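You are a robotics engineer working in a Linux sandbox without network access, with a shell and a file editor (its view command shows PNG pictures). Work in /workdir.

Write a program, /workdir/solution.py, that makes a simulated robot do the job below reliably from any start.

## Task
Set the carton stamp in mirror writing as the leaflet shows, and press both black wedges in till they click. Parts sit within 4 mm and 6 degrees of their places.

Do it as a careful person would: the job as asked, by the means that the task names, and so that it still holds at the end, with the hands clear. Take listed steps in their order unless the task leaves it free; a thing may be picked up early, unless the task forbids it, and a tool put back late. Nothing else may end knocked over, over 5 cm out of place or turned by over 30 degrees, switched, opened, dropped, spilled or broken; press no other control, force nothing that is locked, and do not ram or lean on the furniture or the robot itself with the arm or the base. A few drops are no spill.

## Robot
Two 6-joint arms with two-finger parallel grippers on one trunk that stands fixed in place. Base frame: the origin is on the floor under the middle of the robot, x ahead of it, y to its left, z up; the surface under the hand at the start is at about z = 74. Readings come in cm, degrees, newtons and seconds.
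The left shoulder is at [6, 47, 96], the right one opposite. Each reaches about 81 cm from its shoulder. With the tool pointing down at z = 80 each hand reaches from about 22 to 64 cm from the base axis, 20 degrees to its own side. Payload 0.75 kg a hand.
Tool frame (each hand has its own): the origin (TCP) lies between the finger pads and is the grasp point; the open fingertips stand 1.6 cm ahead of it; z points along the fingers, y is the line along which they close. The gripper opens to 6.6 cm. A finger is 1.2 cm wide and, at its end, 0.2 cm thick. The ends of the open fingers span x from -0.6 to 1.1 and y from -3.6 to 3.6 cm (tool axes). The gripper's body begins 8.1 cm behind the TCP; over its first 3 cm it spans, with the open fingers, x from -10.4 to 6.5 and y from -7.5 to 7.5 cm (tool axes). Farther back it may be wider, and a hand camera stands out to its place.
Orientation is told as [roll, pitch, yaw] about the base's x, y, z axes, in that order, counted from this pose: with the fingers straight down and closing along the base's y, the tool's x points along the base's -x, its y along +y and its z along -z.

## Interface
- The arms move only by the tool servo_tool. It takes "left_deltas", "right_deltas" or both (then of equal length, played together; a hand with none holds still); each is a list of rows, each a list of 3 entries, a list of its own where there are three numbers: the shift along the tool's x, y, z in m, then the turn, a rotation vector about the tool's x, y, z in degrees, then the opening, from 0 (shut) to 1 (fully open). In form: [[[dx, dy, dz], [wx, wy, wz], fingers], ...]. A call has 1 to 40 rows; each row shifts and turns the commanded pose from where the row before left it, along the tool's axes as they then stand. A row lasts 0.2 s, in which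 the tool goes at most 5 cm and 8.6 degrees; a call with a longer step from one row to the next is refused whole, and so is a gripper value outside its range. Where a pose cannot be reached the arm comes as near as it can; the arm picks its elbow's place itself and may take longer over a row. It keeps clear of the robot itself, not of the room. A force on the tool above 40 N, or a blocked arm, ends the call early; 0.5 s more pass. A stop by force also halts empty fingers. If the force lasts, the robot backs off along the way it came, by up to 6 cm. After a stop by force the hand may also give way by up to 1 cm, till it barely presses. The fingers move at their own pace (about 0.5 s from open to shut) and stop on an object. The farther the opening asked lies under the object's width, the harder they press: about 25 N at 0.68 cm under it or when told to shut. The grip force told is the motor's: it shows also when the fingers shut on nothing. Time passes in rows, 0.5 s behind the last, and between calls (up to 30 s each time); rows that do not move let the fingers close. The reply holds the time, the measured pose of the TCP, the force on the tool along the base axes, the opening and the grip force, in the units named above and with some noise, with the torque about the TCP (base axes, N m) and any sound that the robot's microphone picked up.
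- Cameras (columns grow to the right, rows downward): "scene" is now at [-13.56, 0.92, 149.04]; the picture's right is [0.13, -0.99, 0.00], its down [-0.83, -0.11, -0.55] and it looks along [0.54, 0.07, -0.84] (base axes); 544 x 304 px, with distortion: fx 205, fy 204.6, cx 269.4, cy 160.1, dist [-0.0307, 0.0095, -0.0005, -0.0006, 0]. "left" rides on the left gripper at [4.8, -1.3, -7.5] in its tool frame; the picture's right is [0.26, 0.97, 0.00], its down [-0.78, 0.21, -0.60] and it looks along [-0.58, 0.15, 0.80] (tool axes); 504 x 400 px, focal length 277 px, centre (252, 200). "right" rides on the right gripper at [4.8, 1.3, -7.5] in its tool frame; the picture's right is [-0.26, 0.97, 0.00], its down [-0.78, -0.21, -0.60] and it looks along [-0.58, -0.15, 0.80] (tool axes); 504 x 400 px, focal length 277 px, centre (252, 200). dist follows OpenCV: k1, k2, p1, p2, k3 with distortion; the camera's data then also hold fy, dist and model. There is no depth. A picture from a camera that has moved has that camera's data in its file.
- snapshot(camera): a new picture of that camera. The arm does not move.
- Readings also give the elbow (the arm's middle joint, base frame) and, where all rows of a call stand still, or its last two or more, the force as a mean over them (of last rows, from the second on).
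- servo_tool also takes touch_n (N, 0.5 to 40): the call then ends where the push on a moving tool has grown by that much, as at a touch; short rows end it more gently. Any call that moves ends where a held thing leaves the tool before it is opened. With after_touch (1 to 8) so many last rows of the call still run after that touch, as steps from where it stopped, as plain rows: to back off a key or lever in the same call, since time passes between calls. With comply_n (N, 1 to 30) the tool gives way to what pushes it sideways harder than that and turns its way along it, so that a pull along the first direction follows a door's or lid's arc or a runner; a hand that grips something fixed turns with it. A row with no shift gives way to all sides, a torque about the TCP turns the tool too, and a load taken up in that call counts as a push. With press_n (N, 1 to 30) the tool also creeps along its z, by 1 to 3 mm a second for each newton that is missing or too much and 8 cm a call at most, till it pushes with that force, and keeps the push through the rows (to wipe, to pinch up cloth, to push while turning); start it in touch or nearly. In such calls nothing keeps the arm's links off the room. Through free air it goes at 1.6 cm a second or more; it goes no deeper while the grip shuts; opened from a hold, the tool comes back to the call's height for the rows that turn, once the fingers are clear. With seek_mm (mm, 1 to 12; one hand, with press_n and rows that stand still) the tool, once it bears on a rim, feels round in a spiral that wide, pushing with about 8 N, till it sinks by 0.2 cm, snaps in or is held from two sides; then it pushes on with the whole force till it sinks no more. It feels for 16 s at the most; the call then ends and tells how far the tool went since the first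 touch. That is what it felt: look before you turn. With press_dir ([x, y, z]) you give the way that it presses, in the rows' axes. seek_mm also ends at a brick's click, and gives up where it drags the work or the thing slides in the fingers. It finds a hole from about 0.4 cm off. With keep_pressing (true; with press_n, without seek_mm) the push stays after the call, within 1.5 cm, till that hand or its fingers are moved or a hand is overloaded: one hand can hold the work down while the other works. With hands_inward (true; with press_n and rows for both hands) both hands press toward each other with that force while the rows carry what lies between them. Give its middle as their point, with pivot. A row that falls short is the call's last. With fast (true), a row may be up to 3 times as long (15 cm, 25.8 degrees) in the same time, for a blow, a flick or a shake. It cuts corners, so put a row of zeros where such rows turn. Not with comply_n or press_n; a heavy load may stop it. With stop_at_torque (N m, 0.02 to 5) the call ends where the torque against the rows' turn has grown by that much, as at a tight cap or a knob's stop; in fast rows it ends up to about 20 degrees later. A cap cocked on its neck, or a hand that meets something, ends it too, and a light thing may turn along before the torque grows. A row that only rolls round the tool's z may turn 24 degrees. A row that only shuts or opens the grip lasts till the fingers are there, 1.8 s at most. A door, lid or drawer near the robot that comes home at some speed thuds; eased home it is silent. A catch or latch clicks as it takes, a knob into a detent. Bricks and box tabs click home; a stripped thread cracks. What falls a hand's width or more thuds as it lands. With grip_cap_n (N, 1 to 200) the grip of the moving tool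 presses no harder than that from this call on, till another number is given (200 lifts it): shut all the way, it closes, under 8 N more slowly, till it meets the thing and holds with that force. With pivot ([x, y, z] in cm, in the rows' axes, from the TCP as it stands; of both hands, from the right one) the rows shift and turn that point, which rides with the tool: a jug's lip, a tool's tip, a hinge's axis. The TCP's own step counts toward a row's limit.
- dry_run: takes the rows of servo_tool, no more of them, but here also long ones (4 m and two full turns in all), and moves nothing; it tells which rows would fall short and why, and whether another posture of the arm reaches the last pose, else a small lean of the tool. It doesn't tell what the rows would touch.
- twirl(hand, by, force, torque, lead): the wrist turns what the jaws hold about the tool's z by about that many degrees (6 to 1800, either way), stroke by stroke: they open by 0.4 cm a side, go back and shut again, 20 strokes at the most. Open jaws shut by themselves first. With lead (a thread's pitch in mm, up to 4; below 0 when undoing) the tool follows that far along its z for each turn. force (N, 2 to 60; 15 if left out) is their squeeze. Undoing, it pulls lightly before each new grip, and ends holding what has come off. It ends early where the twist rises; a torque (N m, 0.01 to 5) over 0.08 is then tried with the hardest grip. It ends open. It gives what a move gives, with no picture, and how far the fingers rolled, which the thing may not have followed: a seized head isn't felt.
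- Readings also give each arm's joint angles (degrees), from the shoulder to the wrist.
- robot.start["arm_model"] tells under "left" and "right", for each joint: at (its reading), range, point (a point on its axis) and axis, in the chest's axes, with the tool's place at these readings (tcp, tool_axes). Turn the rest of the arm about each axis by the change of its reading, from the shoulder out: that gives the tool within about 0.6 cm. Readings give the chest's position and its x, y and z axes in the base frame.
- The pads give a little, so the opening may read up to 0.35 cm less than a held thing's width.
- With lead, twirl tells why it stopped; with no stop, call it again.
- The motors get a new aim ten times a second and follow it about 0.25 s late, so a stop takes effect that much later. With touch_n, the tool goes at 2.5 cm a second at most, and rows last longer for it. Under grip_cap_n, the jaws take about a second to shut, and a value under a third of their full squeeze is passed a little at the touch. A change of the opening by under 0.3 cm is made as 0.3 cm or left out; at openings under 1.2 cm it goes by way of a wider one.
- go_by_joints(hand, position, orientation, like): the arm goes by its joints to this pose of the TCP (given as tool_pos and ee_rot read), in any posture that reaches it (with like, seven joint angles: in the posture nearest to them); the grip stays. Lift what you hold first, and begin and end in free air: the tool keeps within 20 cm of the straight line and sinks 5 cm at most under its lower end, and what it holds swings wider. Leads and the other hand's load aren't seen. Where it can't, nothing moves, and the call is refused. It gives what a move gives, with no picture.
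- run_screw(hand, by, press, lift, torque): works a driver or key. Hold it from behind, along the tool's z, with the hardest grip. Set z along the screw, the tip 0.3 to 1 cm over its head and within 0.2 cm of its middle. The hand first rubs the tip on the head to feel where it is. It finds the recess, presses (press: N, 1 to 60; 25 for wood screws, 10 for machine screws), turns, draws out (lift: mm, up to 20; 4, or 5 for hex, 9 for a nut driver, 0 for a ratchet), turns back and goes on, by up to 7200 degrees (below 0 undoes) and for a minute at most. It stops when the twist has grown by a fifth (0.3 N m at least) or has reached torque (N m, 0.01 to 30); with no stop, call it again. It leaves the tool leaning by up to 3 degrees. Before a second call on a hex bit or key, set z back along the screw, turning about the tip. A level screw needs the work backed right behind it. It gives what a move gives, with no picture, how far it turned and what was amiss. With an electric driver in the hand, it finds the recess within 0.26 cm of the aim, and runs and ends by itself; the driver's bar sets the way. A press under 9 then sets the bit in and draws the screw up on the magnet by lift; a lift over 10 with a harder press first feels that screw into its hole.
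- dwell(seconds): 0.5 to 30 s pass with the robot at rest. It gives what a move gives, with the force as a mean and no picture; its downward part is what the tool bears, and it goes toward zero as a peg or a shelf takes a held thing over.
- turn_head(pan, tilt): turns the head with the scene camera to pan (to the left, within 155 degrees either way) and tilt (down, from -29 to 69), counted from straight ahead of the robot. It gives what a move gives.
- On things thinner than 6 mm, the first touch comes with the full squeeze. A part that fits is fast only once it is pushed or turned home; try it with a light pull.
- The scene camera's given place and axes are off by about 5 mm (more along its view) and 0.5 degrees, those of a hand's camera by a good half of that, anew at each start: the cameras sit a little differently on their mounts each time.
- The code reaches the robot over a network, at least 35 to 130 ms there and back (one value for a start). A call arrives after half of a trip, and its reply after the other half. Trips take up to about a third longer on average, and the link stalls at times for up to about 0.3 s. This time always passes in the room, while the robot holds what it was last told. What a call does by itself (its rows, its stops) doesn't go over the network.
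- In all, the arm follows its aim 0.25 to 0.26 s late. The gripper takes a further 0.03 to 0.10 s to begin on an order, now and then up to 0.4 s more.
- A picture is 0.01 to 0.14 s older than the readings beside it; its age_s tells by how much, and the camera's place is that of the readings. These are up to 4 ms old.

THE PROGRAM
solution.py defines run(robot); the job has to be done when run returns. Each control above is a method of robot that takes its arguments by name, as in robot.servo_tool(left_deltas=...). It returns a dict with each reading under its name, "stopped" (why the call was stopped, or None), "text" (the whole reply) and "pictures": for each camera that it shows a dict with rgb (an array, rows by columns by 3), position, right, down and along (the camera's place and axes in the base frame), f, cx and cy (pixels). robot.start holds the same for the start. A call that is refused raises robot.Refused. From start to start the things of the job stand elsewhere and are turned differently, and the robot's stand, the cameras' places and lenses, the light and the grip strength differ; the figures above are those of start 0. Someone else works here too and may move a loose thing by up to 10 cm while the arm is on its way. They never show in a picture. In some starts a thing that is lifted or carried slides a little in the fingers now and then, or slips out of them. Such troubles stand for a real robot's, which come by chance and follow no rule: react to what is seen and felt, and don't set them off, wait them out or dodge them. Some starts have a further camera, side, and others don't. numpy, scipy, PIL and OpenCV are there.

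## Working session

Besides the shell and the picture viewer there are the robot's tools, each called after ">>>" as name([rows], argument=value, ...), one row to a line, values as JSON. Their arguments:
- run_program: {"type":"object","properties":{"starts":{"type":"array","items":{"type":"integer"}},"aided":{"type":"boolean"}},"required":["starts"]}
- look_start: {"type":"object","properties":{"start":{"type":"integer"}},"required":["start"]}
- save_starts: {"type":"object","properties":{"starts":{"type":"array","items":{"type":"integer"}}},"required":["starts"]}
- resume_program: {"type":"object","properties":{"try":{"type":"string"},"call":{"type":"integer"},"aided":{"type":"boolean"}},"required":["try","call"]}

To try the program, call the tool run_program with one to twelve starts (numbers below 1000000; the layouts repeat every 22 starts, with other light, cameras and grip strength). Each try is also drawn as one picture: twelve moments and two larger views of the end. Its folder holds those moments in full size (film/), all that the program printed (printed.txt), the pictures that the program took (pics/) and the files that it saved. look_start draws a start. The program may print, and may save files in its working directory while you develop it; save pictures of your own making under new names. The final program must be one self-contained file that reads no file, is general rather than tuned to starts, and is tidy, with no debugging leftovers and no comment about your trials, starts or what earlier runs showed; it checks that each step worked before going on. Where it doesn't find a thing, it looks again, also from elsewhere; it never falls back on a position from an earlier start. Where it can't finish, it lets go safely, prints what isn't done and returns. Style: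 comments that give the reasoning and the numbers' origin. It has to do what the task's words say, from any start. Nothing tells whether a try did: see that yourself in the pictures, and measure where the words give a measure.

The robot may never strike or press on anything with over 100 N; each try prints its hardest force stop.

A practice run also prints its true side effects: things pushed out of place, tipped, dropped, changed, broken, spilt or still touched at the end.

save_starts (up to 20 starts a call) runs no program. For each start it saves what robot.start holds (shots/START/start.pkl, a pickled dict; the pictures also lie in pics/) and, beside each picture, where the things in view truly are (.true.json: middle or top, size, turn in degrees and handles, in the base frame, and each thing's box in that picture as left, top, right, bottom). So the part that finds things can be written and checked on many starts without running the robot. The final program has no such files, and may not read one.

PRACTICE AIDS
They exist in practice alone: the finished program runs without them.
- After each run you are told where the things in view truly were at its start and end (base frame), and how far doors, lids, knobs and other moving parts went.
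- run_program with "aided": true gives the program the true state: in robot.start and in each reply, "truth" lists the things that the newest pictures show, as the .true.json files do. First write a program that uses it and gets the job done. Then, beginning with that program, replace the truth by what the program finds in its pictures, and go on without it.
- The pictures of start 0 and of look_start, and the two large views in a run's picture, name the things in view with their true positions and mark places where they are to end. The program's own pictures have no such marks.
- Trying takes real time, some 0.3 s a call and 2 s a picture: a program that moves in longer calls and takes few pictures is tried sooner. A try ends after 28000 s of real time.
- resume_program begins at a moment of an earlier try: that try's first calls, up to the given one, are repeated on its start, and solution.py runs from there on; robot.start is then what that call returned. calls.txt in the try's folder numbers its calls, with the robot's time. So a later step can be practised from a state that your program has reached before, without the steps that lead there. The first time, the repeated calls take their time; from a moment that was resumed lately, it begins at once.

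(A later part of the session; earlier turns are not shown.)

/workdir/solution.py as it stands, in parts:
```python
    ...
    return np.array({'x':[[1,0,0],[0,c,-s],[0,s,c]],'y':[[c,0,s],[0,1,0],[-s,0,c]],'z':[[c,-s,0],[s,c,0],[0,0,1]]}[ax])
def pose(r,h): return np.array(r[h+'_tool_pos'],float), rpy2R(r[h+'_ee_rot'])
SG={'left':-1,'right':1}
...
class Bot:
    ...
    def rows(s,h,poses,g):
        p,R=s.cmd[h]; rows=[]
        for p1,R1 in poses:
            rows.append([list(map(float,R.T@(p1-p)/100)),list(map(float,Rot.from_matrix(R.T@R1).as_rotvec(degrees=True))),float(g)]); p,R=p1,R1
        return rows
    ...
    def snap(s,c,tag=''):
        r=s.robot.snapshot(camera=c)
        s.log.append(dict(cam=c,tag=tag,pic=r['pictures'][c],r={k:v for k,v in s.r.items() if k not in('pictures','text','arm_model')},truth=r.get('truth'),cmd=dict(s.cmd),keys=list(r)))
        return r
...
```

View /workdir/v/a.png

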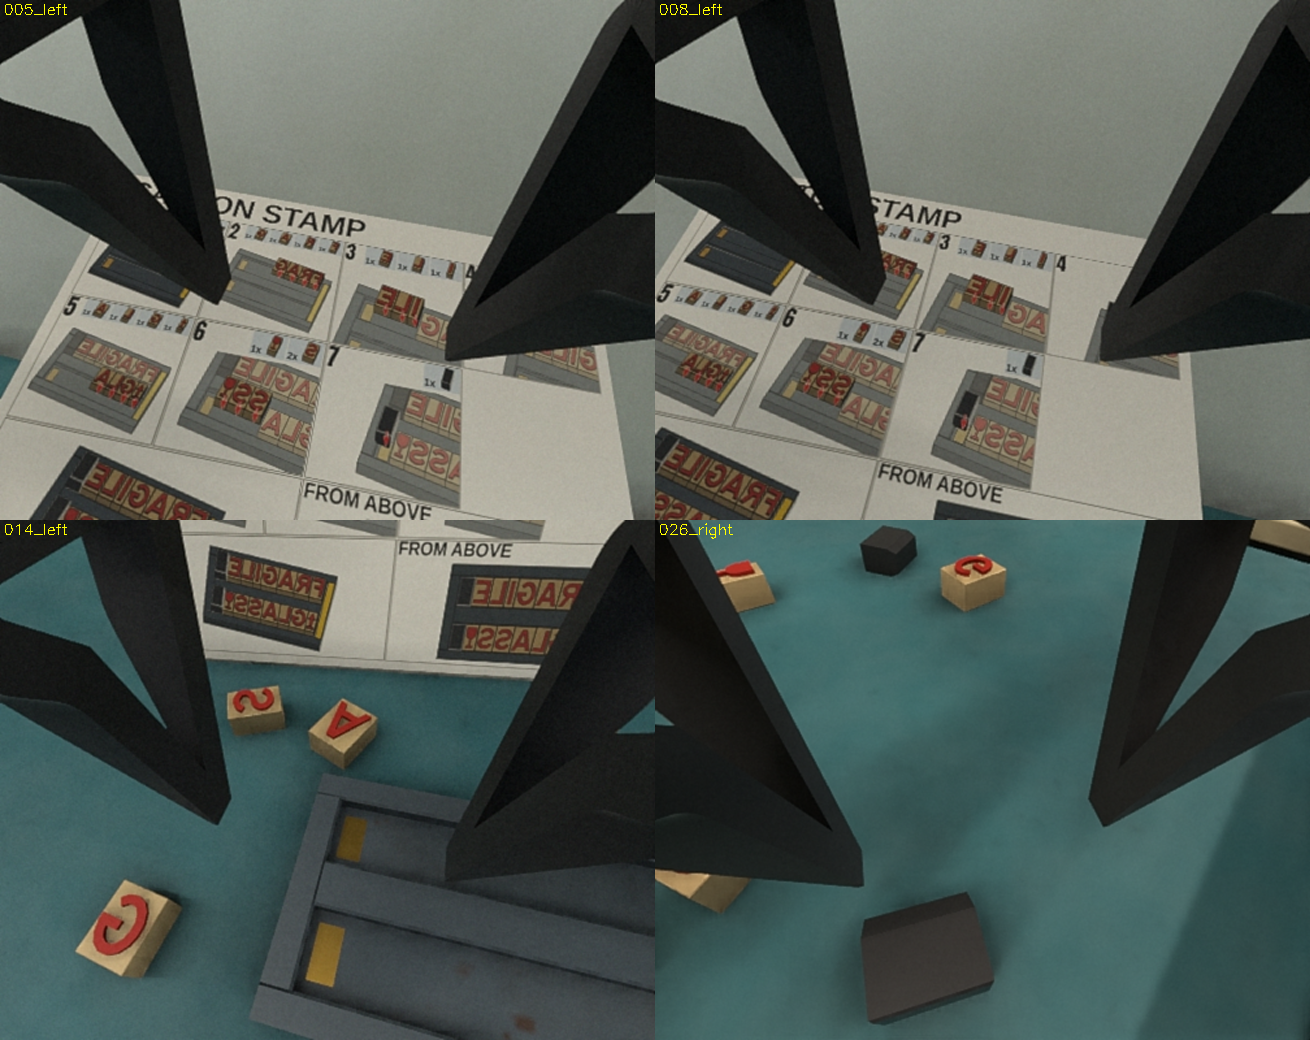

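View /workdir/v/b.png

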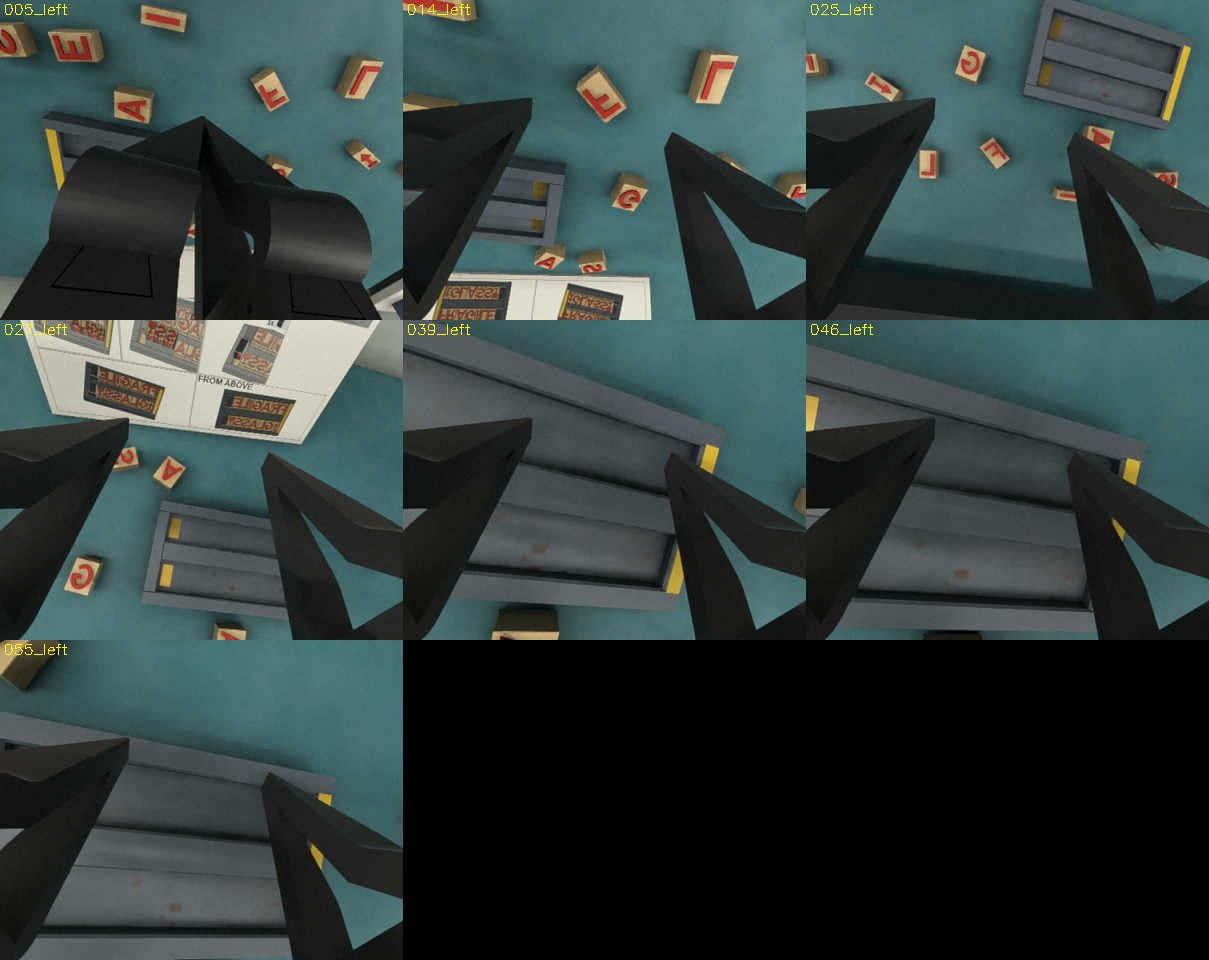

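```bash
mkdir -p /workdir/src; cd /workdir; cat > src/a_geom.py <<'EOF'
import itertools

import cv2
import numpy as np
from scipy.spatial.transform import Rotation

# ---------------------------------------------------------------------------------------------
# Geometry. Lengths are in cm, angles in degrees. A pose is a 4 x 4 matrix, and the helpers
# also take stacks of them, so that thousands of candidate poses can be tested at once.
# ---------------------------------------------------------------------------------------------
X, Y, Z = 0, 1, 2


def shift(x, y, z):
    x, y, z = np.broadcast_arrays(x, y, z)
    pose = np.tile(np.eye(4), x.shape + (1, 1))
    pose[..., :3, 3] = np.stack([x, y, z], -1)
    return pose


def turn(axis, degrees):
    angle = np.radians(degrees)
    i, j = (axis + 1) % 3, (axis + 2) % 3
    pose = np.tile(np.eye(4), np.shape(angle) + (1, 1))
    pose[..., i, i] = pose[..., j, j] = np.cos(angle)
    pose[..., j, i] = np.sin(angle)
    pose[..., i, j] = -np.sin(angle)
    return pose


def inverse(pose):
    back = np.zeros_like(pose)
    back[..., :3, :3] = np.swapaxes(pose[..., :3, :3], -1, -2)
    back[..., :3, 3:] = -back[..., :3, :3] @ pose[..., :3, 3:]
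    back[..., 3, 3] = 1
    return back


def carry(pose, points):
    """Points (n, 3) given in the frame of a pose, in the frame that the pose is given in."""
    return points @ np.swapaxes(pose[..., :3, :3], -1, -2) + pose[..., None, :3, 3]


def nudge(six):
    """The pose made of a shift and a rotation vector."""
    pose = shift(*six[:3])
    pose[:3, :3] = Rotation.from_rotvec(six[3:], degrees=True).as_matrix()
    return pose


def between(start, end):
    """The shift and rotation vector, in the axes of start, that lead from start to end."""
    step = inverse(start) @ end
    return np.r_[step[:3, 3], Rotation.from_matrix(step[:3, :3]).as_rotvec(degrees=True)]


def heading(pose, axis=X):
    return np.degrees(np.arctan2(pose[..., Y, axis], pose[..., X, axis]))


def grid(*ranges):
    """Every combination of the values, as one flat array for each range."""
    return [values.ravel() for values in np.meshgrid(*ranges, indexing="ij")]


# ---------------------------------------------------------------------------------------------
# Kinematics. Link lengths and joint ranges are those of robot.start["arm_model"].
# ---------------------------------------------------------------------------------------------
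SIDE = {"left": -1, "right": 1}
UPPER_ARM, FOREARM, HAND = 30.594, 30.0, 19.974
ELBOW_KINK = 11.31  # the elbow sits this far ahead of the upper arm's zero direction
FINGERS_DOWN = np.diag([-1.0, 1, -1, 1])  # the tool's axes at roll = pitch = yaw = 0


def shoulder(hand):
    return np.array([6.0, -47.0 * SIDE[hand], 96.0])


def forward(hand, joints):
    """Tool pose for the six joint angles."""
    q, side = np.moveaxis(np.asarray(joints, float), -1, 0), SIDE[hand]
    return (shift(*shoulder(hand)) @ turn(Z, side * q[0]) @ turn(Y, q[1] + ELBOW_KINK)
            @ shift(0, 0, UPPER_ARM) @ turn(Y, q[2] - ELBOW_KINK) @ shift(0, 0, FOREARM)
            @ turn(Z, side * q[3]) @ turn(Y, q[4]) @ turn(Z, side * q[5]) @ shift(0, 0, HAND))


def backward(hand, tool):
    """Joint angles for a tool pose, elbow up and wrist bent forward; NaN if it is too far."""
    side = SIDE[hand]
    wrist = tool[..., :3, 3] - HAND * tool[..., :3, Z] - shoulder(hand)
    span = np.linalg.norm(wrist, axis=-1)
    with np.errstate(invalid="ignore"):
        bend = np.arccos((span**2 - UPPER_ARM**2 - FOREARM**2) / (2 * UPPER_ARM * FOREARM))
        rise = np.arccos((span**2 + UPPER_ARM**2 - FOREARM**2) / (2 * UPPER_ARM * span))
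        waist, upper, bend = np.degrees([np.arctan2(wrist[..., Y], wrist[..., X]),
                                         np.arccos(wrist[..., Z] / span) - rise, bend])
        rest = inverse(turn(Z, waist) @ turn(Y, upper + bend)) @ tool
        roll, pitch, spin = np.degrees([np.arctan2(rest[..., Y, Z], rest[..., X, Z]),
                                        np.arccos(np.clip(rest[..., Z, Z], -1, 1)),
                                        np.arctan2(rest[..., Z, Y], -rest[..., Z, X])])
    return np.stack([side * waist, upper - ELBOW_KINK, bend + ELBOW_KINK,
                     side * roll, pitch, side * spin], -1)


def tool_reading(reply, hand):
    roll, pitch, yaw = reply[hand + "_ee_rot"]
    return (shift(*reply[hand + "_tool_pos"]) @ turn(Z, yaw) @ turn(Y, pitch) @ turn(X, roll)
            @ FINGERS_DOWN)

EOF
cat > exp1.py <<'EOF'
import pickle
def run(robot):
    rng=np.random.default_rng(1); log=[]
    cmd={h:backward(h,tool_reading(robot.start,h)) for h in SIDE}
    def go(qs,still=0):
        n=1
        while True:
            P={h:forward(h,np.linspace(cmd[h],qs[h],n+1)) for h in SIDE}
            S={h:np.array([between(a,b) for a,b in zip(P[h],P[h][1:])]) for h in SIDE}
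            if all(np.linalg.norm(s[:,:3],axis=1).max()<4.5 and np.linalg.norm(s[:,3:],axis=1).max()<8.3 for s in S.values()): break
            n+=1
        S={h:np.vstack([s,np.zeros((still,6))]) for h,s in S.items()}
        for i in range(0,n+still,40):
            r=robot.servo_tool(**{h+'_deltas':[[list(s[:3]/100),list(s[3:]),1.0] for s in S[h][i:i+40]] for h in SIDE})
        cmd.update(qs); log.append(dict(cmd=dict(qs),q={h:backward(h,tool_reading(r,h)) for h in SIDE},t=r['t'],text=r['text'],n=n,r={k:v for k,v in r.items() if k not in('truth','pictures')}))
        if r['stopped']: print('stopped',r['stopped'])
    def sample(h):
        while True:
            az=rng.uniform(-180,180); T=shift(rng.uniform(28,60),-SIDE[h]*rng.uniform(12,48),rng.uniform(86,92))@turn(Z,az)@turn(Y,-rng.uniform(10,40))@turn(Z,180)@FINGERS_DOWN
            q=backward(h,T)
            if not(q[1]<63 and 28<q[2]<150 and abs(q[3])<100 and 20<q[4]<115 and abs(q[5])<150): continue
            P=forward(h,np.linspace(cmd[h],q,20))
            if P[:,2,3].min()>85 and P[:,0,3].min()>27 and P[:,0,3].max()<63 and (-SIDE[h]*P[:,1,3]).min()>10: return q
    r=robot.go_by_joints(hand='left',position=[35,25,98],orientation=[0,0,0]); r=robot.go_by_joints(hand='right',position=[35,-25,98],orientation=[0,0,0])
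    cmd={h:backward(h,shift(35,-25*SIDE[h],98)@FINGERS_DOWN) for h in SIDE}
    for k in range(16):
        go({h:sample(h) for h in SIDE})
        go(dict(cmd),4)
        d={h:rng.choice([-1,1],6) for h in SIDE}
        W=np.array([.5,2.5,1.5,1.2,1,1.2])
        go({h:cmd[h]+d[h]*W*1.3 for h in SIDE})
        go({h:cmd[h]+d[h]*.15 for h in SIDE})
        go({h:cmd[h]+d[h]*.15 for h in SIDE})
        go({h:cmd[h]-d[h]*W*1.5 for h in SIDE})
        go({h:cmd[h]-d[h]*.15 for h in SIDE})
        go(dict(cmd),10)
    pickle.dump(log,open('log.pkl','wb'))
EOF
cat src/a_geom.py exp1.py > solution.py
```

```text
(no output)
```

>>> run_program(starts=[1,2,3], aided=true)

```text
start 1: the program ran to its end; ended at 218 s after 130 calls; force stops 0; side effects: none; picture: runs/007_start1/film.png
truly, at the start (base frame, cm): letter f block middle [61.4, 22.1, 75.2], turned 79.0 degrees; letter r block middle [65.4, 43.7, 75.2], turned -83.0 degrees; letter a block middle [52.5, -24.5, 75.2], turned -12.0 degrees; letter g block middle [30.6, 13.7, 75.2], turned 125.0 degrees; letter i block middle [68.6, 11.4, 75.2], turned 167.0 degrees; letter l block middle [40.3, 9.7, 75.2], turned 27.0 degrees; letter e block middle [63.9, -21.1, 75.2], turned -180.0 degrees; arrow block middle [64.5, -7.8, 75.2], turned 176.0 degrees; letter l block middle [38.6, 33.9, 75.2], turned 66.0 degrees; letter a block middle [41.2, 2.2, 75.2], turned 89.0 degrees; letter s block middle [48.1, 26.8, 75.2], turned -86.0 degrees; letter s block middle [39.0, -15.7, 75.2], turned -104.0 degrees; goblet block middle [71.1, -20.5, 75.2], turned -109.0 degrees; locking wedge middle [48.8, -16.7, 75.1], turned 157.0 degrees; locking wedge middle [53.5, -31.4, 75.1], turned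 61.0 degrees; stamp chase middle [54.0, 5.0, 75.2], turned -90.0 degrees
truly, at the end (base frame, cm): letter f block middle [61.4, 22.1, 75.2], turned 79.0 degrees; letter r block middle [65.4, 43.7, 75.2], turned -83.0 degrees; letter a block middle [52.5, -24.5, 75.2], turned -12.0 degrees; letter g block middle [30.6, 13.7, 75.2], turned 125.0 degrees; letter i block middle [68.6, 11.4, 75.2], turned 167.0 degrees; letter l block middle [40.3, 9.7, 75.2], turned 27.0 degrees; letter e block middle [63.9, -21.1, 75.2], turned -180.0 degrees; arrow block middle [64.5, -7.8, 75.2], turned 176.0 degrees; letter g block middle [24.1, 12.5, 75.2], turned -115.0 degrees; letter l block middle [38.6, 33.9, 75.2], turned 66.0 degrees; letter a block middle [41.2, 2.2, 75.2], turned 89.0 degrees; letter s block middle [48.1, 26.8, 75.2], turned -86.0 degrees; letter s block middle [39.0, -15.7, 75.2], turned -104.0 degrees; goblet block middle [71.1, -20.5, 75.2], turned -109.0 degrees; locking wedge middle [48.8, -16.7, 75.1], turned 157.0 degrees; locking wedge middle [53.5, -31.4, 75.1], turned 61.0 degrees

start 2: the program ran to its end; ended at 220 s after 130 calls; force stops 0; side effects: none; picture: runs/007_start2/film.png
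truly, at the start (base frame, cm): letter f block middle [43.3, 32.1, 75.2], turned 167.0 degrees; letter r block middle [48.4, 50.8, 75.2], turned -178.0 degrees; letter a block middle [51.8, -18.2, 75.2], turned 99.0 degrees; letter g block middle [41.4, -34.8, 75.2], turned 30.0 degrees; letter i block middle [66.4, 17.7, 75.2], turned -39.0 degrees; letter l block middle [37.4, 32.0, 75.2], turned -134.0 degrees; letter e block middle [36.4, -22.1, 75.2], turned -177.0 degrees; arrow block middle [49.5, 39.5, 75.2], turned -28.0 degrees; letter g block middle [52.7, 26.1, 75.2], turned 103.0 degrees; letter l block middle [66.0, 34.3, 75.2], turned -153.0 degrees; letter a block middle [40.5, -5.4, 75.2], turned -162.0 degrees; letter s block middle [43.1, 20.4, 75.2], turned 176.0 degrees; letter s block middle [27.2, -24.1, 75.2], turned -162.0 degrees; goblet block middle [61.8, -11.5, 75.2], turned 37.0 degrees; locking wedge middle [31.5, -4.7, 75.1], turned 164.0 degrees; locking wedge middle [64.8, -29.7, 75.1], turned -46.0 degrees
truly, at the end (base frame, cm): letter f block middle [43.3, 32.1, 75.2], turned 167.0 degrees; letter r block middle [48.4, 50.8, 75.2], turned -178.0 degrees; letter a block middle [51.8, -18.2, 75.2], turned 99.0 degrees; letter g block middle [41.4, -34.8, 75.2], turned 30.0 degrees; letter i block middle [66.4, 17.7, 75.2], turned -39.0 degrees; letter l block middle [37.4, 32.0, 75.2], turned -134.0 degrees; letter e block middle [36.4, -22.1, 75.2], turned -177.0 degrees; arrow block middle [49.5, 39.5, 75.2], turned -28.0 degrees; letter g block middle [52.7, 26.1, 75.2], turned 103.0 degrees; letter l block middle [66.0, 34.3, 75.2], turned -153.0 degrees; letter a block middle [40.5, -5.4, 75.2], turned -162.0 degrees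; letter s block middle [43.1, 20.4, 75.2], turned 176.0 degrees; letter s block middle [27.2, -24.1, 75.2], turned -162.0 degrees; goblet block middle [61.8, -11.5, 75.2], turned 37.0 degrees; locking wedge middle [31.5, -4.7, 75.1], turned 164.0 degrees; locking wedge middle [64.8, -29.7, 75.1], turned -46.0 degrees

start 3: the program ran to its end; ended at 222 s after 130 calls; force stops 0; side effects: none; picture: runs/007_start3/film.png
truly, at the start (base frame, cm): letter f block middle [26.3, 12.0, 75.2], turned 112.0 degrees; letter r block middle [55.2, 33.5, 75.2], turned 106.0 degrees; letter a block middle [48.5, -22.5, 75.2], turned -81.0 degrees; letter g block middle [41.4, -34.9, 75.2], turned 16.0 degrees; letter i block middle [59.7, 19.3, 75.2], turned 101.0 degrees; letter l block middle [37.0, -9.6, 75.2], turned 96.0 degrees; letter e block middle [37.2, -1.9, 75.2], turned 119.0 degrees; arrow block middle [35.3, 21.4, 75.2], turned -9.0 degrees; letter g block middle [54.3, 14.4, 75.2], turned -63.0 degrees; letter l block middle [36.4, 10.6, 75.2], turned -57.0 degrees; letter a block middle [58.7, -36.0, 75.2], turned -120.0 degrees; letter s block middle [45.4, 18.1, 75.2], turned -6.0 degrees; letter s block middle [61.0, -29.7, 75.2], turned -71.0 degrees; goblet block middle [29.7, 2.1, 75.2], turned 138.0 degrees; locking wedge middle [39.5, -44.3, 75.1], turned 98.0 degrees; locking wedge middle [67.1, -16.3, 75.1], turned 113.0 degrees
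truly, at the end (base frame, cm): letter f block middle [26.3, 12.0, 75.2], turned 112.0 degrees; letter r block middle [55.2, 33.5, 75.2], turned 106.0 degrees; letter a block middle [48.5, -22.5, 75.2], turned -81.0 degrees; letter g block middle [41.4, -34.9, 75.2], turned 16.0 degrees; letter i block middle [59.7, 19.3, 75.2], turned 101.0 degrees; letter l block middle [37.0, -9.6, 75.2], turned 96.0 degrees; letter e block middle [37.2, -1.9, 75.2], turned 119.0 degrees; arrow block middle [35.3, 21.4, 75.2], turned -9.0 degrees; letter g block middle [54.3, 14.4, 75.2], turned -63.0 degrees; letter l block middle [36.4, 10.6, 75.2], turned -57.0 degrees; letter s block middle [45.4, 18.1, 75.2], turned -6.0 degrees; letter s block middle [61.0, -29.7, 75.2], turned -71.0 degrees; goblet block middle [29.7, 2.1, 75.2], turned 138.0 degrees; locking wedge middle [39.5, -44.3, 75.1], turned 98.0 degrees; locking wedge middle [67.1, -16.3, 75.1], turned 113.0 degrees; carton stamp leaflet middle [82.6, 3.1, 87.3], turned -92.0 degrees
```

```bash
ls /workdir/runs
```

```text
002_start1
003_start0
004_start0
005_start0
006_start7
007_start1
007_start2
007_start3
```

```bash
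cd /workdir; cat > an1.py <<'EOF'
exec(open('src/a_geom.py').read())
import pickle
np.set_printoptions(precision=2,suppress=True,linewidth=170)
for s in (1,2,3):
    L=pickle.load(open(f'runs/007_start{s}/log.pkl','rb'))
    for h in SIDE:
        C=np.array([l['cmd'][h] for l in L]).reshape(16,8,6); Q=np.array([l['q'][h] for l in L]).reshape(16,8,6); E=Q-C
        d=np.sign(C[:,2]-C[:,1])
        dq=np.diff(Q,axis=1)*d[:,None]
        half=(E[:,6]-E[:,4])*d/2; mid=(E[:,6]+E[:,4])/2
        print(s,h,'half',half.mean(0),half.std(0),'\n   mid',mid.mean(0),mid.std(0))
        if s==1:
            print('   creep after big',np.abs(Q[:,1]-Q[:,0]).mean(0),'final',(-dq[:,6]).mean(0))
            for k in (2,3,5): print('   step',k,(dq[:,k]*(1 if k<4 else -1)).mean(0),dq[:,k].std(0))
            if h=='left':
                o=np.argsort(C[:,0,1]); print(np.c_[C[o,0,1:3],half[o,:3],mid[o,:3],half[o,3:],mid[o,3:]])
print(L[5]['text'])
EOF
python3 an1.py
```

```text
1 left half [0.15 1.14 0.26 0.16 0.2  0.07] [0.08 0.19 0.22 0.11 0.2  0.11] 
   mid [ 0.03  1.22  0.45 -0.01 -0.09 -0.01] [0.07 0.27 0.13 0.15 0.11 0.14]
   creep after big [0.06 0.09 0.14 0.09 0.12 0.11] final [ 0.03  0.09  0.12  0.02  0.05 -0.01]
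   step 2 [0.17 0.24 0.23 0.18 0.18 0.28] [0.08 0.14 0.18 0.21 0.24 0.2 ]
   step 3 [0.14 0.19 0.22 0.14 0.2  0.15] [0.09 0.16 0.16 0.16 0.22 0.16]
   step 5 [0.17 0.22 0.3  0.17 0.23 0.24] [0.08 0.15 0.2  0.15 0.18 0.14]
[[  3.69 115.67   0.24   0.88   0.28   0.1    0.89   0.46   0.26   0.16   0.23   0.04  -0.16   0.06]
 [  4.89 131.54   0.12   0.86   0.16   0.     0.73   0.22  -0.13   0.13  -0.11   0.3    0.07  -0.13]
 [  6.41 114.84   0.15   1.19   0.2    0.09   1.11   0.3    0.09   0.29   0.1   -0.05  -0.12   0.11]
 [  6.54 119.37   0.2    0.87   0.36  -0.04   0.87   0.55   0.1    0.33   0.01   0.09  -0.2   -0.3 ]
 [ 13.74 113.34   0.17   0.9    0.46   0.14   0.86   0.53   0.07   0.23   0.15  -0.09  -0.31   0.11]
 [ 15.7  104.62   0.07   1.09   0.41   0.14   1.24   0.54   0.15   0.33  -0.06  -0.3   -0.08   0.32]
 [ 19.85  99.14   0.2    1.16   0.42   0.05   1.17   0.45   0.13   0.06  -0.     0.05  -0.11  -0.09]
 [ 25.43  82.87   0.07   1.27   0.1   -0.07   1.4    0.38   0.17  -0.22   0.23   0.06  -0.15   0.06]
 [ 27.14  80.1   -0.04   1.15   0.41  -0.04   1.43   0.34   0.35   0.24  -0.09   0.2   -0.05  -0.07]
 [ 28.44  91.58   0.18   1.22   0.19   0.01   1.18   0.43   0.31   0.05   0.14  -0.13  -0.01  -0.02]
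 [ 29.99  89.06   0.13   1.26   0.     0.05   1.36   0.45   0.17   0.12  -0.06  -0.23   0.04   0.13]
 [ 35.25  83.58   0.18   1.08   0.46  -0.07   1.37   0.51   0.2    0.1   -0.01  -0.14   0.01  -0.19]
 [ 36.26  66.63   0.23   1.34   0.57  -0.06   1.69   0.19   0.13   0.33   0.21   0.02   0.    -0.12]
 [ 38.94  68.92   0.18   1.16   0.46   0.05   1.06   0.69   0.27   0.33   0.2   -0.05  -0.33  -0.03]
 [ 43.74  51.98   0.26   1.62  -0.29  -0.02   1.59   0.55   0.11   0.72   0.08   0.13   0.     0.04]
 [ 50.43  47.91   0.08   1.18  -0.     0.1    1.5    0.61   0.16   0.02   0.07  -0.06  -0.07  -0.05]]
1 right half [0.16 1.11 0.32 0.22 0.17 0.08] [0.05 0.18 0.2  0.16 0.18 0.22] 
   mid [ 0.06  1.25  0.18 -0.02  0.07  0.05] [0.09 0.37 0.24 0.14 0.21 0.16]
   creep after big [0.04 0.08 0.16 0.09 0.1  0.1 ] final [0.06 0.07 0.13 0.04 0.   0.04]
   step 2 [0.16 0.24 0.32 0.25 0.28 0.26] [0.11 0.12 0.23 0.16 0.2  0.23]
   step 3 [0.15 0.09 0.23 0.09 0.11 0.1 ] [0.11 0.07 0.21 0.19 0.2  0.18]
   step 5 [0.17 0.26 0.33 0.19 0.18 0.22] [0.11 0.18 0.33 0.19 0.19 0.2 ]
2 left half [0.16 1.12 0.37 0.15 0.15 0.12] [0.07 0.17 0.21 0.1  0.17 0.09] 
   mid [ 0.02  1.28  0.4  -0.03 -0.12  0.  ] [0.08 0.27 0.21 0.12 0.13 0.16]
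2 right half [0.18 0.93 0.3  0.19 0.25 0.15] [0.1  0.17 0.17 0.13 0.11 0.18] 
   mid [-0.02  1.15  0.25 -0.05  0.04 -0.02] [0.13 0.34 0.17 0.17 0.2  0.22]
3 left half [0.16 1.08 0.32 0.13 0.17 0.11] [0.05 0.18 0.12 0.12 0.14 0.15] 
   mid [ 0.    1.26  0.37  0.01 -0.08 -0.03] [0.06 0.24 0.13 0.13 0.14 0.16]
3 right half [0.16 1.05 0.39 0.13 0.22 0.13] [0.08 0.15 0.13 0.12 0.1  0.11] 
   mid [ 0.01  1.26  0.2  -0.06  0.09  0.05] [0.09 0.35 0.19 0.18 0.21 0.09]
t: 12.7
left_tool_pos: [57.6, 17.26, 88.25]
left_ee_rot: [-2.3, 16.0, -177.0]
left_wrist_force: [-1.4, 0.0, -6.0]
left_ft_torque: [-0.03, 0.17, 0.02]
left_finger_gap: 6.6
left_gripper_force: 0.1
left_joint angles: [33.7, 46.6, 0.0, 52.8, -12.1, 69.5, -139.8]
left_elbow: [27.51, 32.6, 112.3]
right_tool_pos: [54.45, -27.12, 86.95]
right_ee_rot: [2.2, 9.6, 152.8]
right_wrist_force: [17.4, 9.3, -3.3]
right_ft_torque: [0.02, -0.19, 0.11]
right_finger_gap: 6.6
right_gripper_force: 0.0
right_joint angles: [25.7, 36.4, 0.0, 73.1, -9.8, 66.7, -123.3]
right_elbow: [26.3, -37.2, 116.6]
left joints allow a turn about the tool's z of: [30.0, -310.0]
right joints allow a turn about the tool's z of: [290.0, -50.0]
chest position: [0.02, -0.01, 95.99]
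chest axes: [[1.0, 0.0, 0.0], [0.0, 1.0, 0.0], [0.0, 0.0, 1.0]]
```

```bash
cd /workdir; cat > an1.py <<'EOF'
exec(open('src/a_geom.py').read())
import pickle
np.set_printoptions(precision=2,suppress=True,linewidth=170)
L=pickle.load(open(f'runs/007_start1/log.pkl','rb'))
h='left'
for k in range(8,32):
    l=L[k]; r=l['r']; j=np.delete(r[h+'_joint angles'],2); T=forward(h,j); Tr=tool_reading(r,h)
    print(k%8,'cmd',l['cmd'][h],'j-cmd',j-l['cmd'][h],'pos',r[h+'_tool_pos'],r[h+'_ee_rot'],'fk-read',between(Tr,T))
for s in (1,2,3):
    L=pickle.load(open(f'runs/007_start{s}/log.pkl','rb'))
    for h in SIDE:
        C=np.array([l['cmd'][h] for l in L]).reshape(16,8,6); Q=np.array([np.delete(l['r'][h+'_joint angles'],2) for l in L]).reshape(16,8,6); E=Q-C
        d=np.sign(C[:,2]-C[:,1])
        dq=np.diff(Q,axis=1)*d[:,None]
        half=(E[:,6]-E[:,4])*d/2; mid=(E[:,6]+E[:,4])/2
        print(s,h,'half',half.mean(0),half.std(0),'mid',mid.mean(0),mid.std(0))
EOF
python3 an1.py
```

```text
0 cmd [25.07 29.99 89.06 32.37 74.06 60.56] j-cmd [ 0.33  2.31  0.24 -0.27 -0.46 -0.46] pos [40.42, 19.44, 85.64] [2.4, 32.7, 49.0] fk-read [ 0.04 -0.05  0.01  0.03  0.07  0.14]
1 cmd [25.07 29.99 89.06 32.37 74.06 60.56] j-cmd [ 0.23  2.31  0.34 -0.17 -0.36 -0.36] pos [40.41, 19.46, 85.68] [2.5, 32.8, 49.2] fk-read [-0.   -0.    0.05 -0.05  0.13  0.04]
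2 cmd [24.42 33.24 91.01 30.81 75.36 59.  ] j-cmd [ 0.18 -0.04 -0.01  0.09 -0.36  0.2 ] pos [39.33, 20.88, 84.33] [6.4, 33.2, 49.9] fk-read [ 0.03 -0.06 -0.02  0.08  0.07  0.11]
3 cmd [24.27 33.39 91.16 30.66 75.51 58.85] j-cmd [ 0.13 -0.09  0.34  0.14 -0.51 -0.05] pos [39.14, 21.12, 84.12] [6.8, 33.4, 50.0] fk-read [-0.02 -0.04  0.01  0.   -0.    0.13]
4 cmd [24.12 33.54 91.31 30.51 75.66 58.7 ] j-cmd [ 0.18  0.26  0.39 -0.01 -0.06 -0.  ] pos [38.85, 21.42, 83.8] [8.0, 33.6, 50.2] fk-read [-0.03 -0.01  0.08 -0.08  0.08  0.02]
5 cmd [24.87 29.79 89.06 32.31 74.16 60.5 ] j-cmd [-0.17  2.61  0.64 -0.21  0.04 -0.1 ] pos [40.31, 20.03, 85.52] [3.7, 33.1, 50.3] fk-read [ 0.01 -0.08  0.03  0.07  0.09  0.07]
6 cmd [25.02 29.64 88.91 32.46 74.01 60.65] j-cmd [-0.12  2.66  0.39 -0.36  0.19  0.15] pos [40.45, 19.73, 85.72] [3.3, 33.0, 50.2] fk-read [-0.02 -0.02 -0.01  0.02  0.04  0.01]
7 cmd [25.02 29.64 88.91 32.46 74.01 60.65] j-cmd [-0.12  2.56  0.29 -0.26  0.19  0.05] pos [40.51, 19.67, 85.84] [3.0, 33.0, 50.1] fk-read [-0.02 -0.02 -0.02 -0.01  0.07  0.1 ]
0 cmd [  19.54   25.43   82.87  -10.91   67.12 -112.15] j-cmd [0.26 2.67 0.73 0.21 0.18 0.35] pos [52.09, 34.06, 88.9] [-3.1, 9.4, -135.8] fk-read [-0.01  0.02  0.03 -0.    0.06  0.11]
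1 cmd [  19.54   25.43   82.87  -10.91   67.12 -112.15] j-cmd [0.16 2.67 0.63 0.11 0.08 0.15] pos [52.17, 34.13, 88.98] [-3.0, 9.6, -135.9] fk-read [ 0.02  0.05  0.05 -0.01  0.02  0.14]
2 cmd [  18.89   28.68   84.82  -12.47   65.82 -110.59] j-cmd [ 0.01  0.32 -0.02  0.27 -0.12 -0.21] pos [52.24, 35.23, 87.66] [-3.9, 10.4, -135.0] fk-read [0.01 0.02 0.03 0.08 0.02 0.05]
3 cmd [  18.74   28.83   84.97  -12.62   65.67 -110.44] j-cmd [ 0.06  0.27  0.13  0.12 -0.27 -0.06] pos [52.2, 35.44, 87.42] [-4.1, 10.6, -134.8] fk-read [0.01 0.05 0.   0.03 0.02 0.06]
4 cmd [  18.59   28.98   85.12  -12.77   65.52 -110.29] j-cmd [ 0.01  0.22  0.18  0.17 -0.42 -0.11] pos [52.21, 35.61, 87.27] [-4.2, 10.6, -134.7] fk-read [ 0.03  0.06  0.03 -0.03  0.07 -0.03]
5 cmd [  19.34   25.23   82.87  -10.97   67.02 -112.09] j-cmd [-0.04  2.67  0.53 -0.03  0.08  0.29] pos [52.41, 34.49, 89.22] [-2.6, 10.0, -135.4] fk-read [-0.01  0.04  0.06  0.08 -0.04  0.09]
6 cmd [  19.49   25.08   82.72  -10.82   67.17 -112.24] j-cmd [-0.19  2.72  0.48 -0.18  0.03  0.24] pos [52.49, 34.38, 89.38] [-2.5, 10.0, -135.6] fk-read [ 0.05 -0.02  0.05  0.04  0.05  0.04]
7 cmd [  19.49   25.08   82.72  -10.82   67.17 -112.24] j-cmd [-0.09  2.62  0.28 -0.18  0.03  0.24] pos [52.54, 34.37, 89.52] [-2.3, 10.1, -135.6] fk-read [ 0.01  0.09 -0.01 -0.04  0.08  0.09]
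0 cmd [ 6.71 36.26 66.63 13.64 85.28 57.86] j-cmd [ 0.19  0.44  0.57 -0.14 -0.28 -0.56] pos [53.94, 36.54, 90.09] [0.6, 16.0, 52.8] fk-read [-0.02 -0.06  0.02 -0.   -0.01  0.08]
1 cmd [ 6.71 36.26 66.63 13.64 85.28 57.86] j-cmd [ 0.09  0.44  0.57 -0.04 -0.28 -0.36] pos [53.97, 36.56, 90.11] [0.6, 16.1, 53.1] fk-read [-0.04 -0.03  0.03 -0.01 -0.02  0.06]
2 cmd [ 7.36 39.51 64.68 12.08 86.58 56.3 ] j-cmd [-0.36  0.29  0.82  0.42 -0.48 -0.1 ] pos [53.99, 36.72, 88.16] [3.0, 16.5, 51.7] fk-read [-0.05 -0.01 -0.02  0.06  0.02 -0.03]
3 cmd [ 7.51 39.66 64.53 11.93 86.73 56.15] j-cmd [-0.31  0.54  0.47  0.27 -0.13  0.05] pos [53.96, 36.69, 88.07] [3.5, 16.5, 51.5] fk-read [-0.03 -0.05 -0.    0.06 -0.    0.01]
4 cmd [ 7.66 39.81 64.38 11.78 86.88 56.  ] j-cmd [-0.26  0.49  0.62  0.22 -0.28  0.1 ] pos [53.95, 36.64, 88.01] [3.6, 16.3, 51.2] fk-read [ 0.01 -0.05  0.05 -0.01  0.09  0.02]
5 cmd [ 6.91 36.06 66.63 13.58 85.38 57.8 ] j-cmd [ 0.09  3.34 -0.53 -0.08  0.52 -0.3 ] pos [53.83, 36.42, 88.4] [2.8, 17.2, 53.2] fk-read [-0.06 -0.01  0.08 -0.03  0.08 -0.05]
6 cmd [ 6.76 35.91 66.78 13.73 85.23 57.95] j-cmd [ 0.24  3.09 -0.48 -0.13  0.37 -0.35] pos [53.9, 36.45, 88.55] [2.4, 17.1, 53.4] fk-read [ 0.03 -0.04  0.01 -0.02 -0.01  0.09]
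7 cmd [ 6.76 35.91 66.78 13.73 85.23 57.95] j-cmd [ 0.04  2.89 -0.18 -0.03  0.37 -0.35] pos [53.84, 36.58, 88.6] [2.4, 17.2, 53.6] fk-read [ 0.03 -0.02  0.02 -0.05  0.02  0.05]
1 left half [0.16 1.14 0.27 0.16 0.21 0.08] [0.08 0.2  0.23 0.1  0.2  0.11] mid [ 0.03  1.31  0.36 -0.   -0.06 -0.05] [0.08 0.29 0.13 0.13 0.11 0.14]
1 right half [0.16 1.1  0.32 0.22 0.18 0.08] [0.06 0.18 0.2  0.18 0.18 0.22] mid [ 0.06  1.35  0.04 -0.01  0.11 -0.01] [0.1  0.39 0.29 0.11 0.22 0.14]
2 left half [0.15 1.12 0.37 0.15 0.16 0.11] [0.06 0.16 0.19 0.1  0.16 0.09] mid [ 0.02  1.38  0.28 -0.   -0.08 -0.04] [0.07 0.27 0.2  0.12 0.12 0.16]
2 right half [0.2  0.95 0.29 0.19 0.23 0.15] [0.1  0.18 0.17 0.13 0.12 0.18] mid [-0.02  1.23  0.14 -0.05  0.06 -0.05] [0.13 0.34 0.18 0.16 0.2  0.2 ]
3 left half [0.17 1.08 0.31 0.14 0.18 0.12] [0.06 0.19 0.13 0.12 0.15 0.14] mid [ 0.01  1.35  0.28  0.01 -0.06 -0.07] [0.07 0.25 0.1  0.11 0.12 0.15]
3 right half [0.16 1.06 0.4  0.12 0.23 0.13] [0.09 0.14 0.11 0.12 0.09 0.12] mid [ 0.01  1.35  0.1  -0.03  0.11 -0.01] [0.08 0.38 0.23 0.14 0.2  0.09]
```

```bash
cd /workdir; cat > exp2.py <<'EOF'
import pickle
def run(robot):
    log=[]
    T={h:shift(55,-SIDE[h]*12,84)@turn(Y,-35)@turn(Z,180)@FINGERS_DOWN for h in SIDE}
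    for h in SIDE:
        T0=shift(-8,-SIDE[h]*5,10)@T[h]; e=Rotation.from_matrix((T0@FINGERS_DOWN)[:3,:3]).as_euler('xyz',degrees=True)
        r=robot.go_by_joints(hand=h,position=list(T0[:3,3]),orientation=list(e))
    cmd={h:shift(-8,-SIDE[h]*5,10)@T[h] for h in SIDE}
    def go(tag,dl,dr,n=1):
        new={'left':dl,'right':dr}; rows={}
        for h in SIDE:
            s=between(cmd[h],new[h])/n; rows[h+'_deltas']=[[list(s[:3]/100),list(s[3:]),1.0]]*n
        r=robot.servo_tool(**rows); cmd.update(new); rec(tag,r)
    def rec(tag,r): log.append(dict(tag=tag,cmd=dict(cmd),r={k:v for k,v in r.items() if k not in('truth','pictures')}))
    go('in',T['left'],T['right'],5)
    for k in range(8): go('still',cmd['left'],cmd['right'])
    for k in range(6): rec('dwell',robot.dwell(seconds=.5 if k<4 else 5))
    def step(tag,d,n=1):
        q=backward('right',cmd['right'])
        go(tag,shift(*d)@cmd['left'],forward('right',q+np.array(d)[[0,2,1,1,0,2]]*[1,-2,1,1,1,1]),n)
    for k in range(14): step('x+',(.05,0,0))
    for k in range(16): step('x-',(-.05,0,0))
    for k in range(10): step('z-',(0,0,-.05))
    for k in range(14): step('y+',(0,.05,0))
    pickle.dump(log,open('log.pkl','wb'))
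EOF
cat src/a_geom.py exp2.py > solution.py
```

```text
(no output)
```

>>> run_program(starts=[2], aided=true)

```text
start 2: the program ran to its end; ended at 70 s after 71 calls; force stops 0; side effects: none; picture: runs/008_start2/film.png
truly, at the start (base frame, cm): letter f block middle [43.3, 32.1, 75.2], turned 167.0 degrees; letter r block middle [48.4, 50.8, 75.2], turned -178.0 degrees; letter a block middle [51.8, -18.2, 75.2], turned 99.0 degrees; letter g block middle [41.4, -34.8, 75.2], turned 30.0 degrees; letter i block middle [66.4, 17.7, 75.2], turned -39.0 degrees; letter l block middle [37.4, 32.0, 75.2], turned -134.0 degrees; letter e block middle [36.4, -22.1, 75.2], turned -177.0 degrees; arrow block middle [49.5, 39.5, 75.2], turned -28.0 degrees; letter g block middle [52.7, 26.1, 75.2], turned 103.0 degrees; letter l block middle [66.0, 34.3, 75.2], turned -153.0 degrees; letter a block middle [40.5, -5.4, 75.2], turned -162.0 degrees; letter s block middle [43.1, 20.4, 75.2], turned 176.0 degrees; letter s block middle [27.2, -24.1, 75.2], turned -162.0 degrees; goblet block middle [61.8, -11.5, 75.2], turned 37.0 degrees; locking wedge middle [31.5, -4.7, 75.1], turned 164.0 degrees; locking wedge middle [64.8, -29.7, 75.1], turned -46.0 degrees
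truly, at the end (base frame, cm): letter f block middle [43.3, 32.1, 75.2], turned 167.0 degrees; letter r block middle [48.4, 50.8, 75.2], turned -178.0 degrees; letter a block middle [51.8, -18.2, 75.2], turned 99.0 degrees; letter g block middle [41.4, -34.8, 75.2], turned 30.0 degrees; letter i block middle [66.4, 17.7, 75.2], turned -39.0 degrees; letter l block middle [37.4, 32.0, 75.2], turned -134.0 degrees; letter e block middle [36.4, -22.1, 75.2], turned -177.0 degrees; arrow block middle [49.5, 39.5, 75.2], turned -28.0 degrees; letter g block middle [52.7, 26.1, 75.2], turned 103.0 degrees; letter l block middle [66.0, 34.3, 75.2], turned -153.0 degrees; letter a block middle [40.5, -5.4, 75.2], turned -162.0 degrees; letter s block middle [43.1, 20.4, 75.2], turned 176.0 degrees; letter s block middle [27.2, -24.1, 75.2], turned -162.0 degrees; goblet block middle [61.8, -11.5, 75.2], turned 37.0 degrees; locking wedge middle [31.5, -4.7, 75.1], turned 164.0 degrees; locking wedge middle [64.8, -29.7, 75.1], turned -46.0 degrees
```

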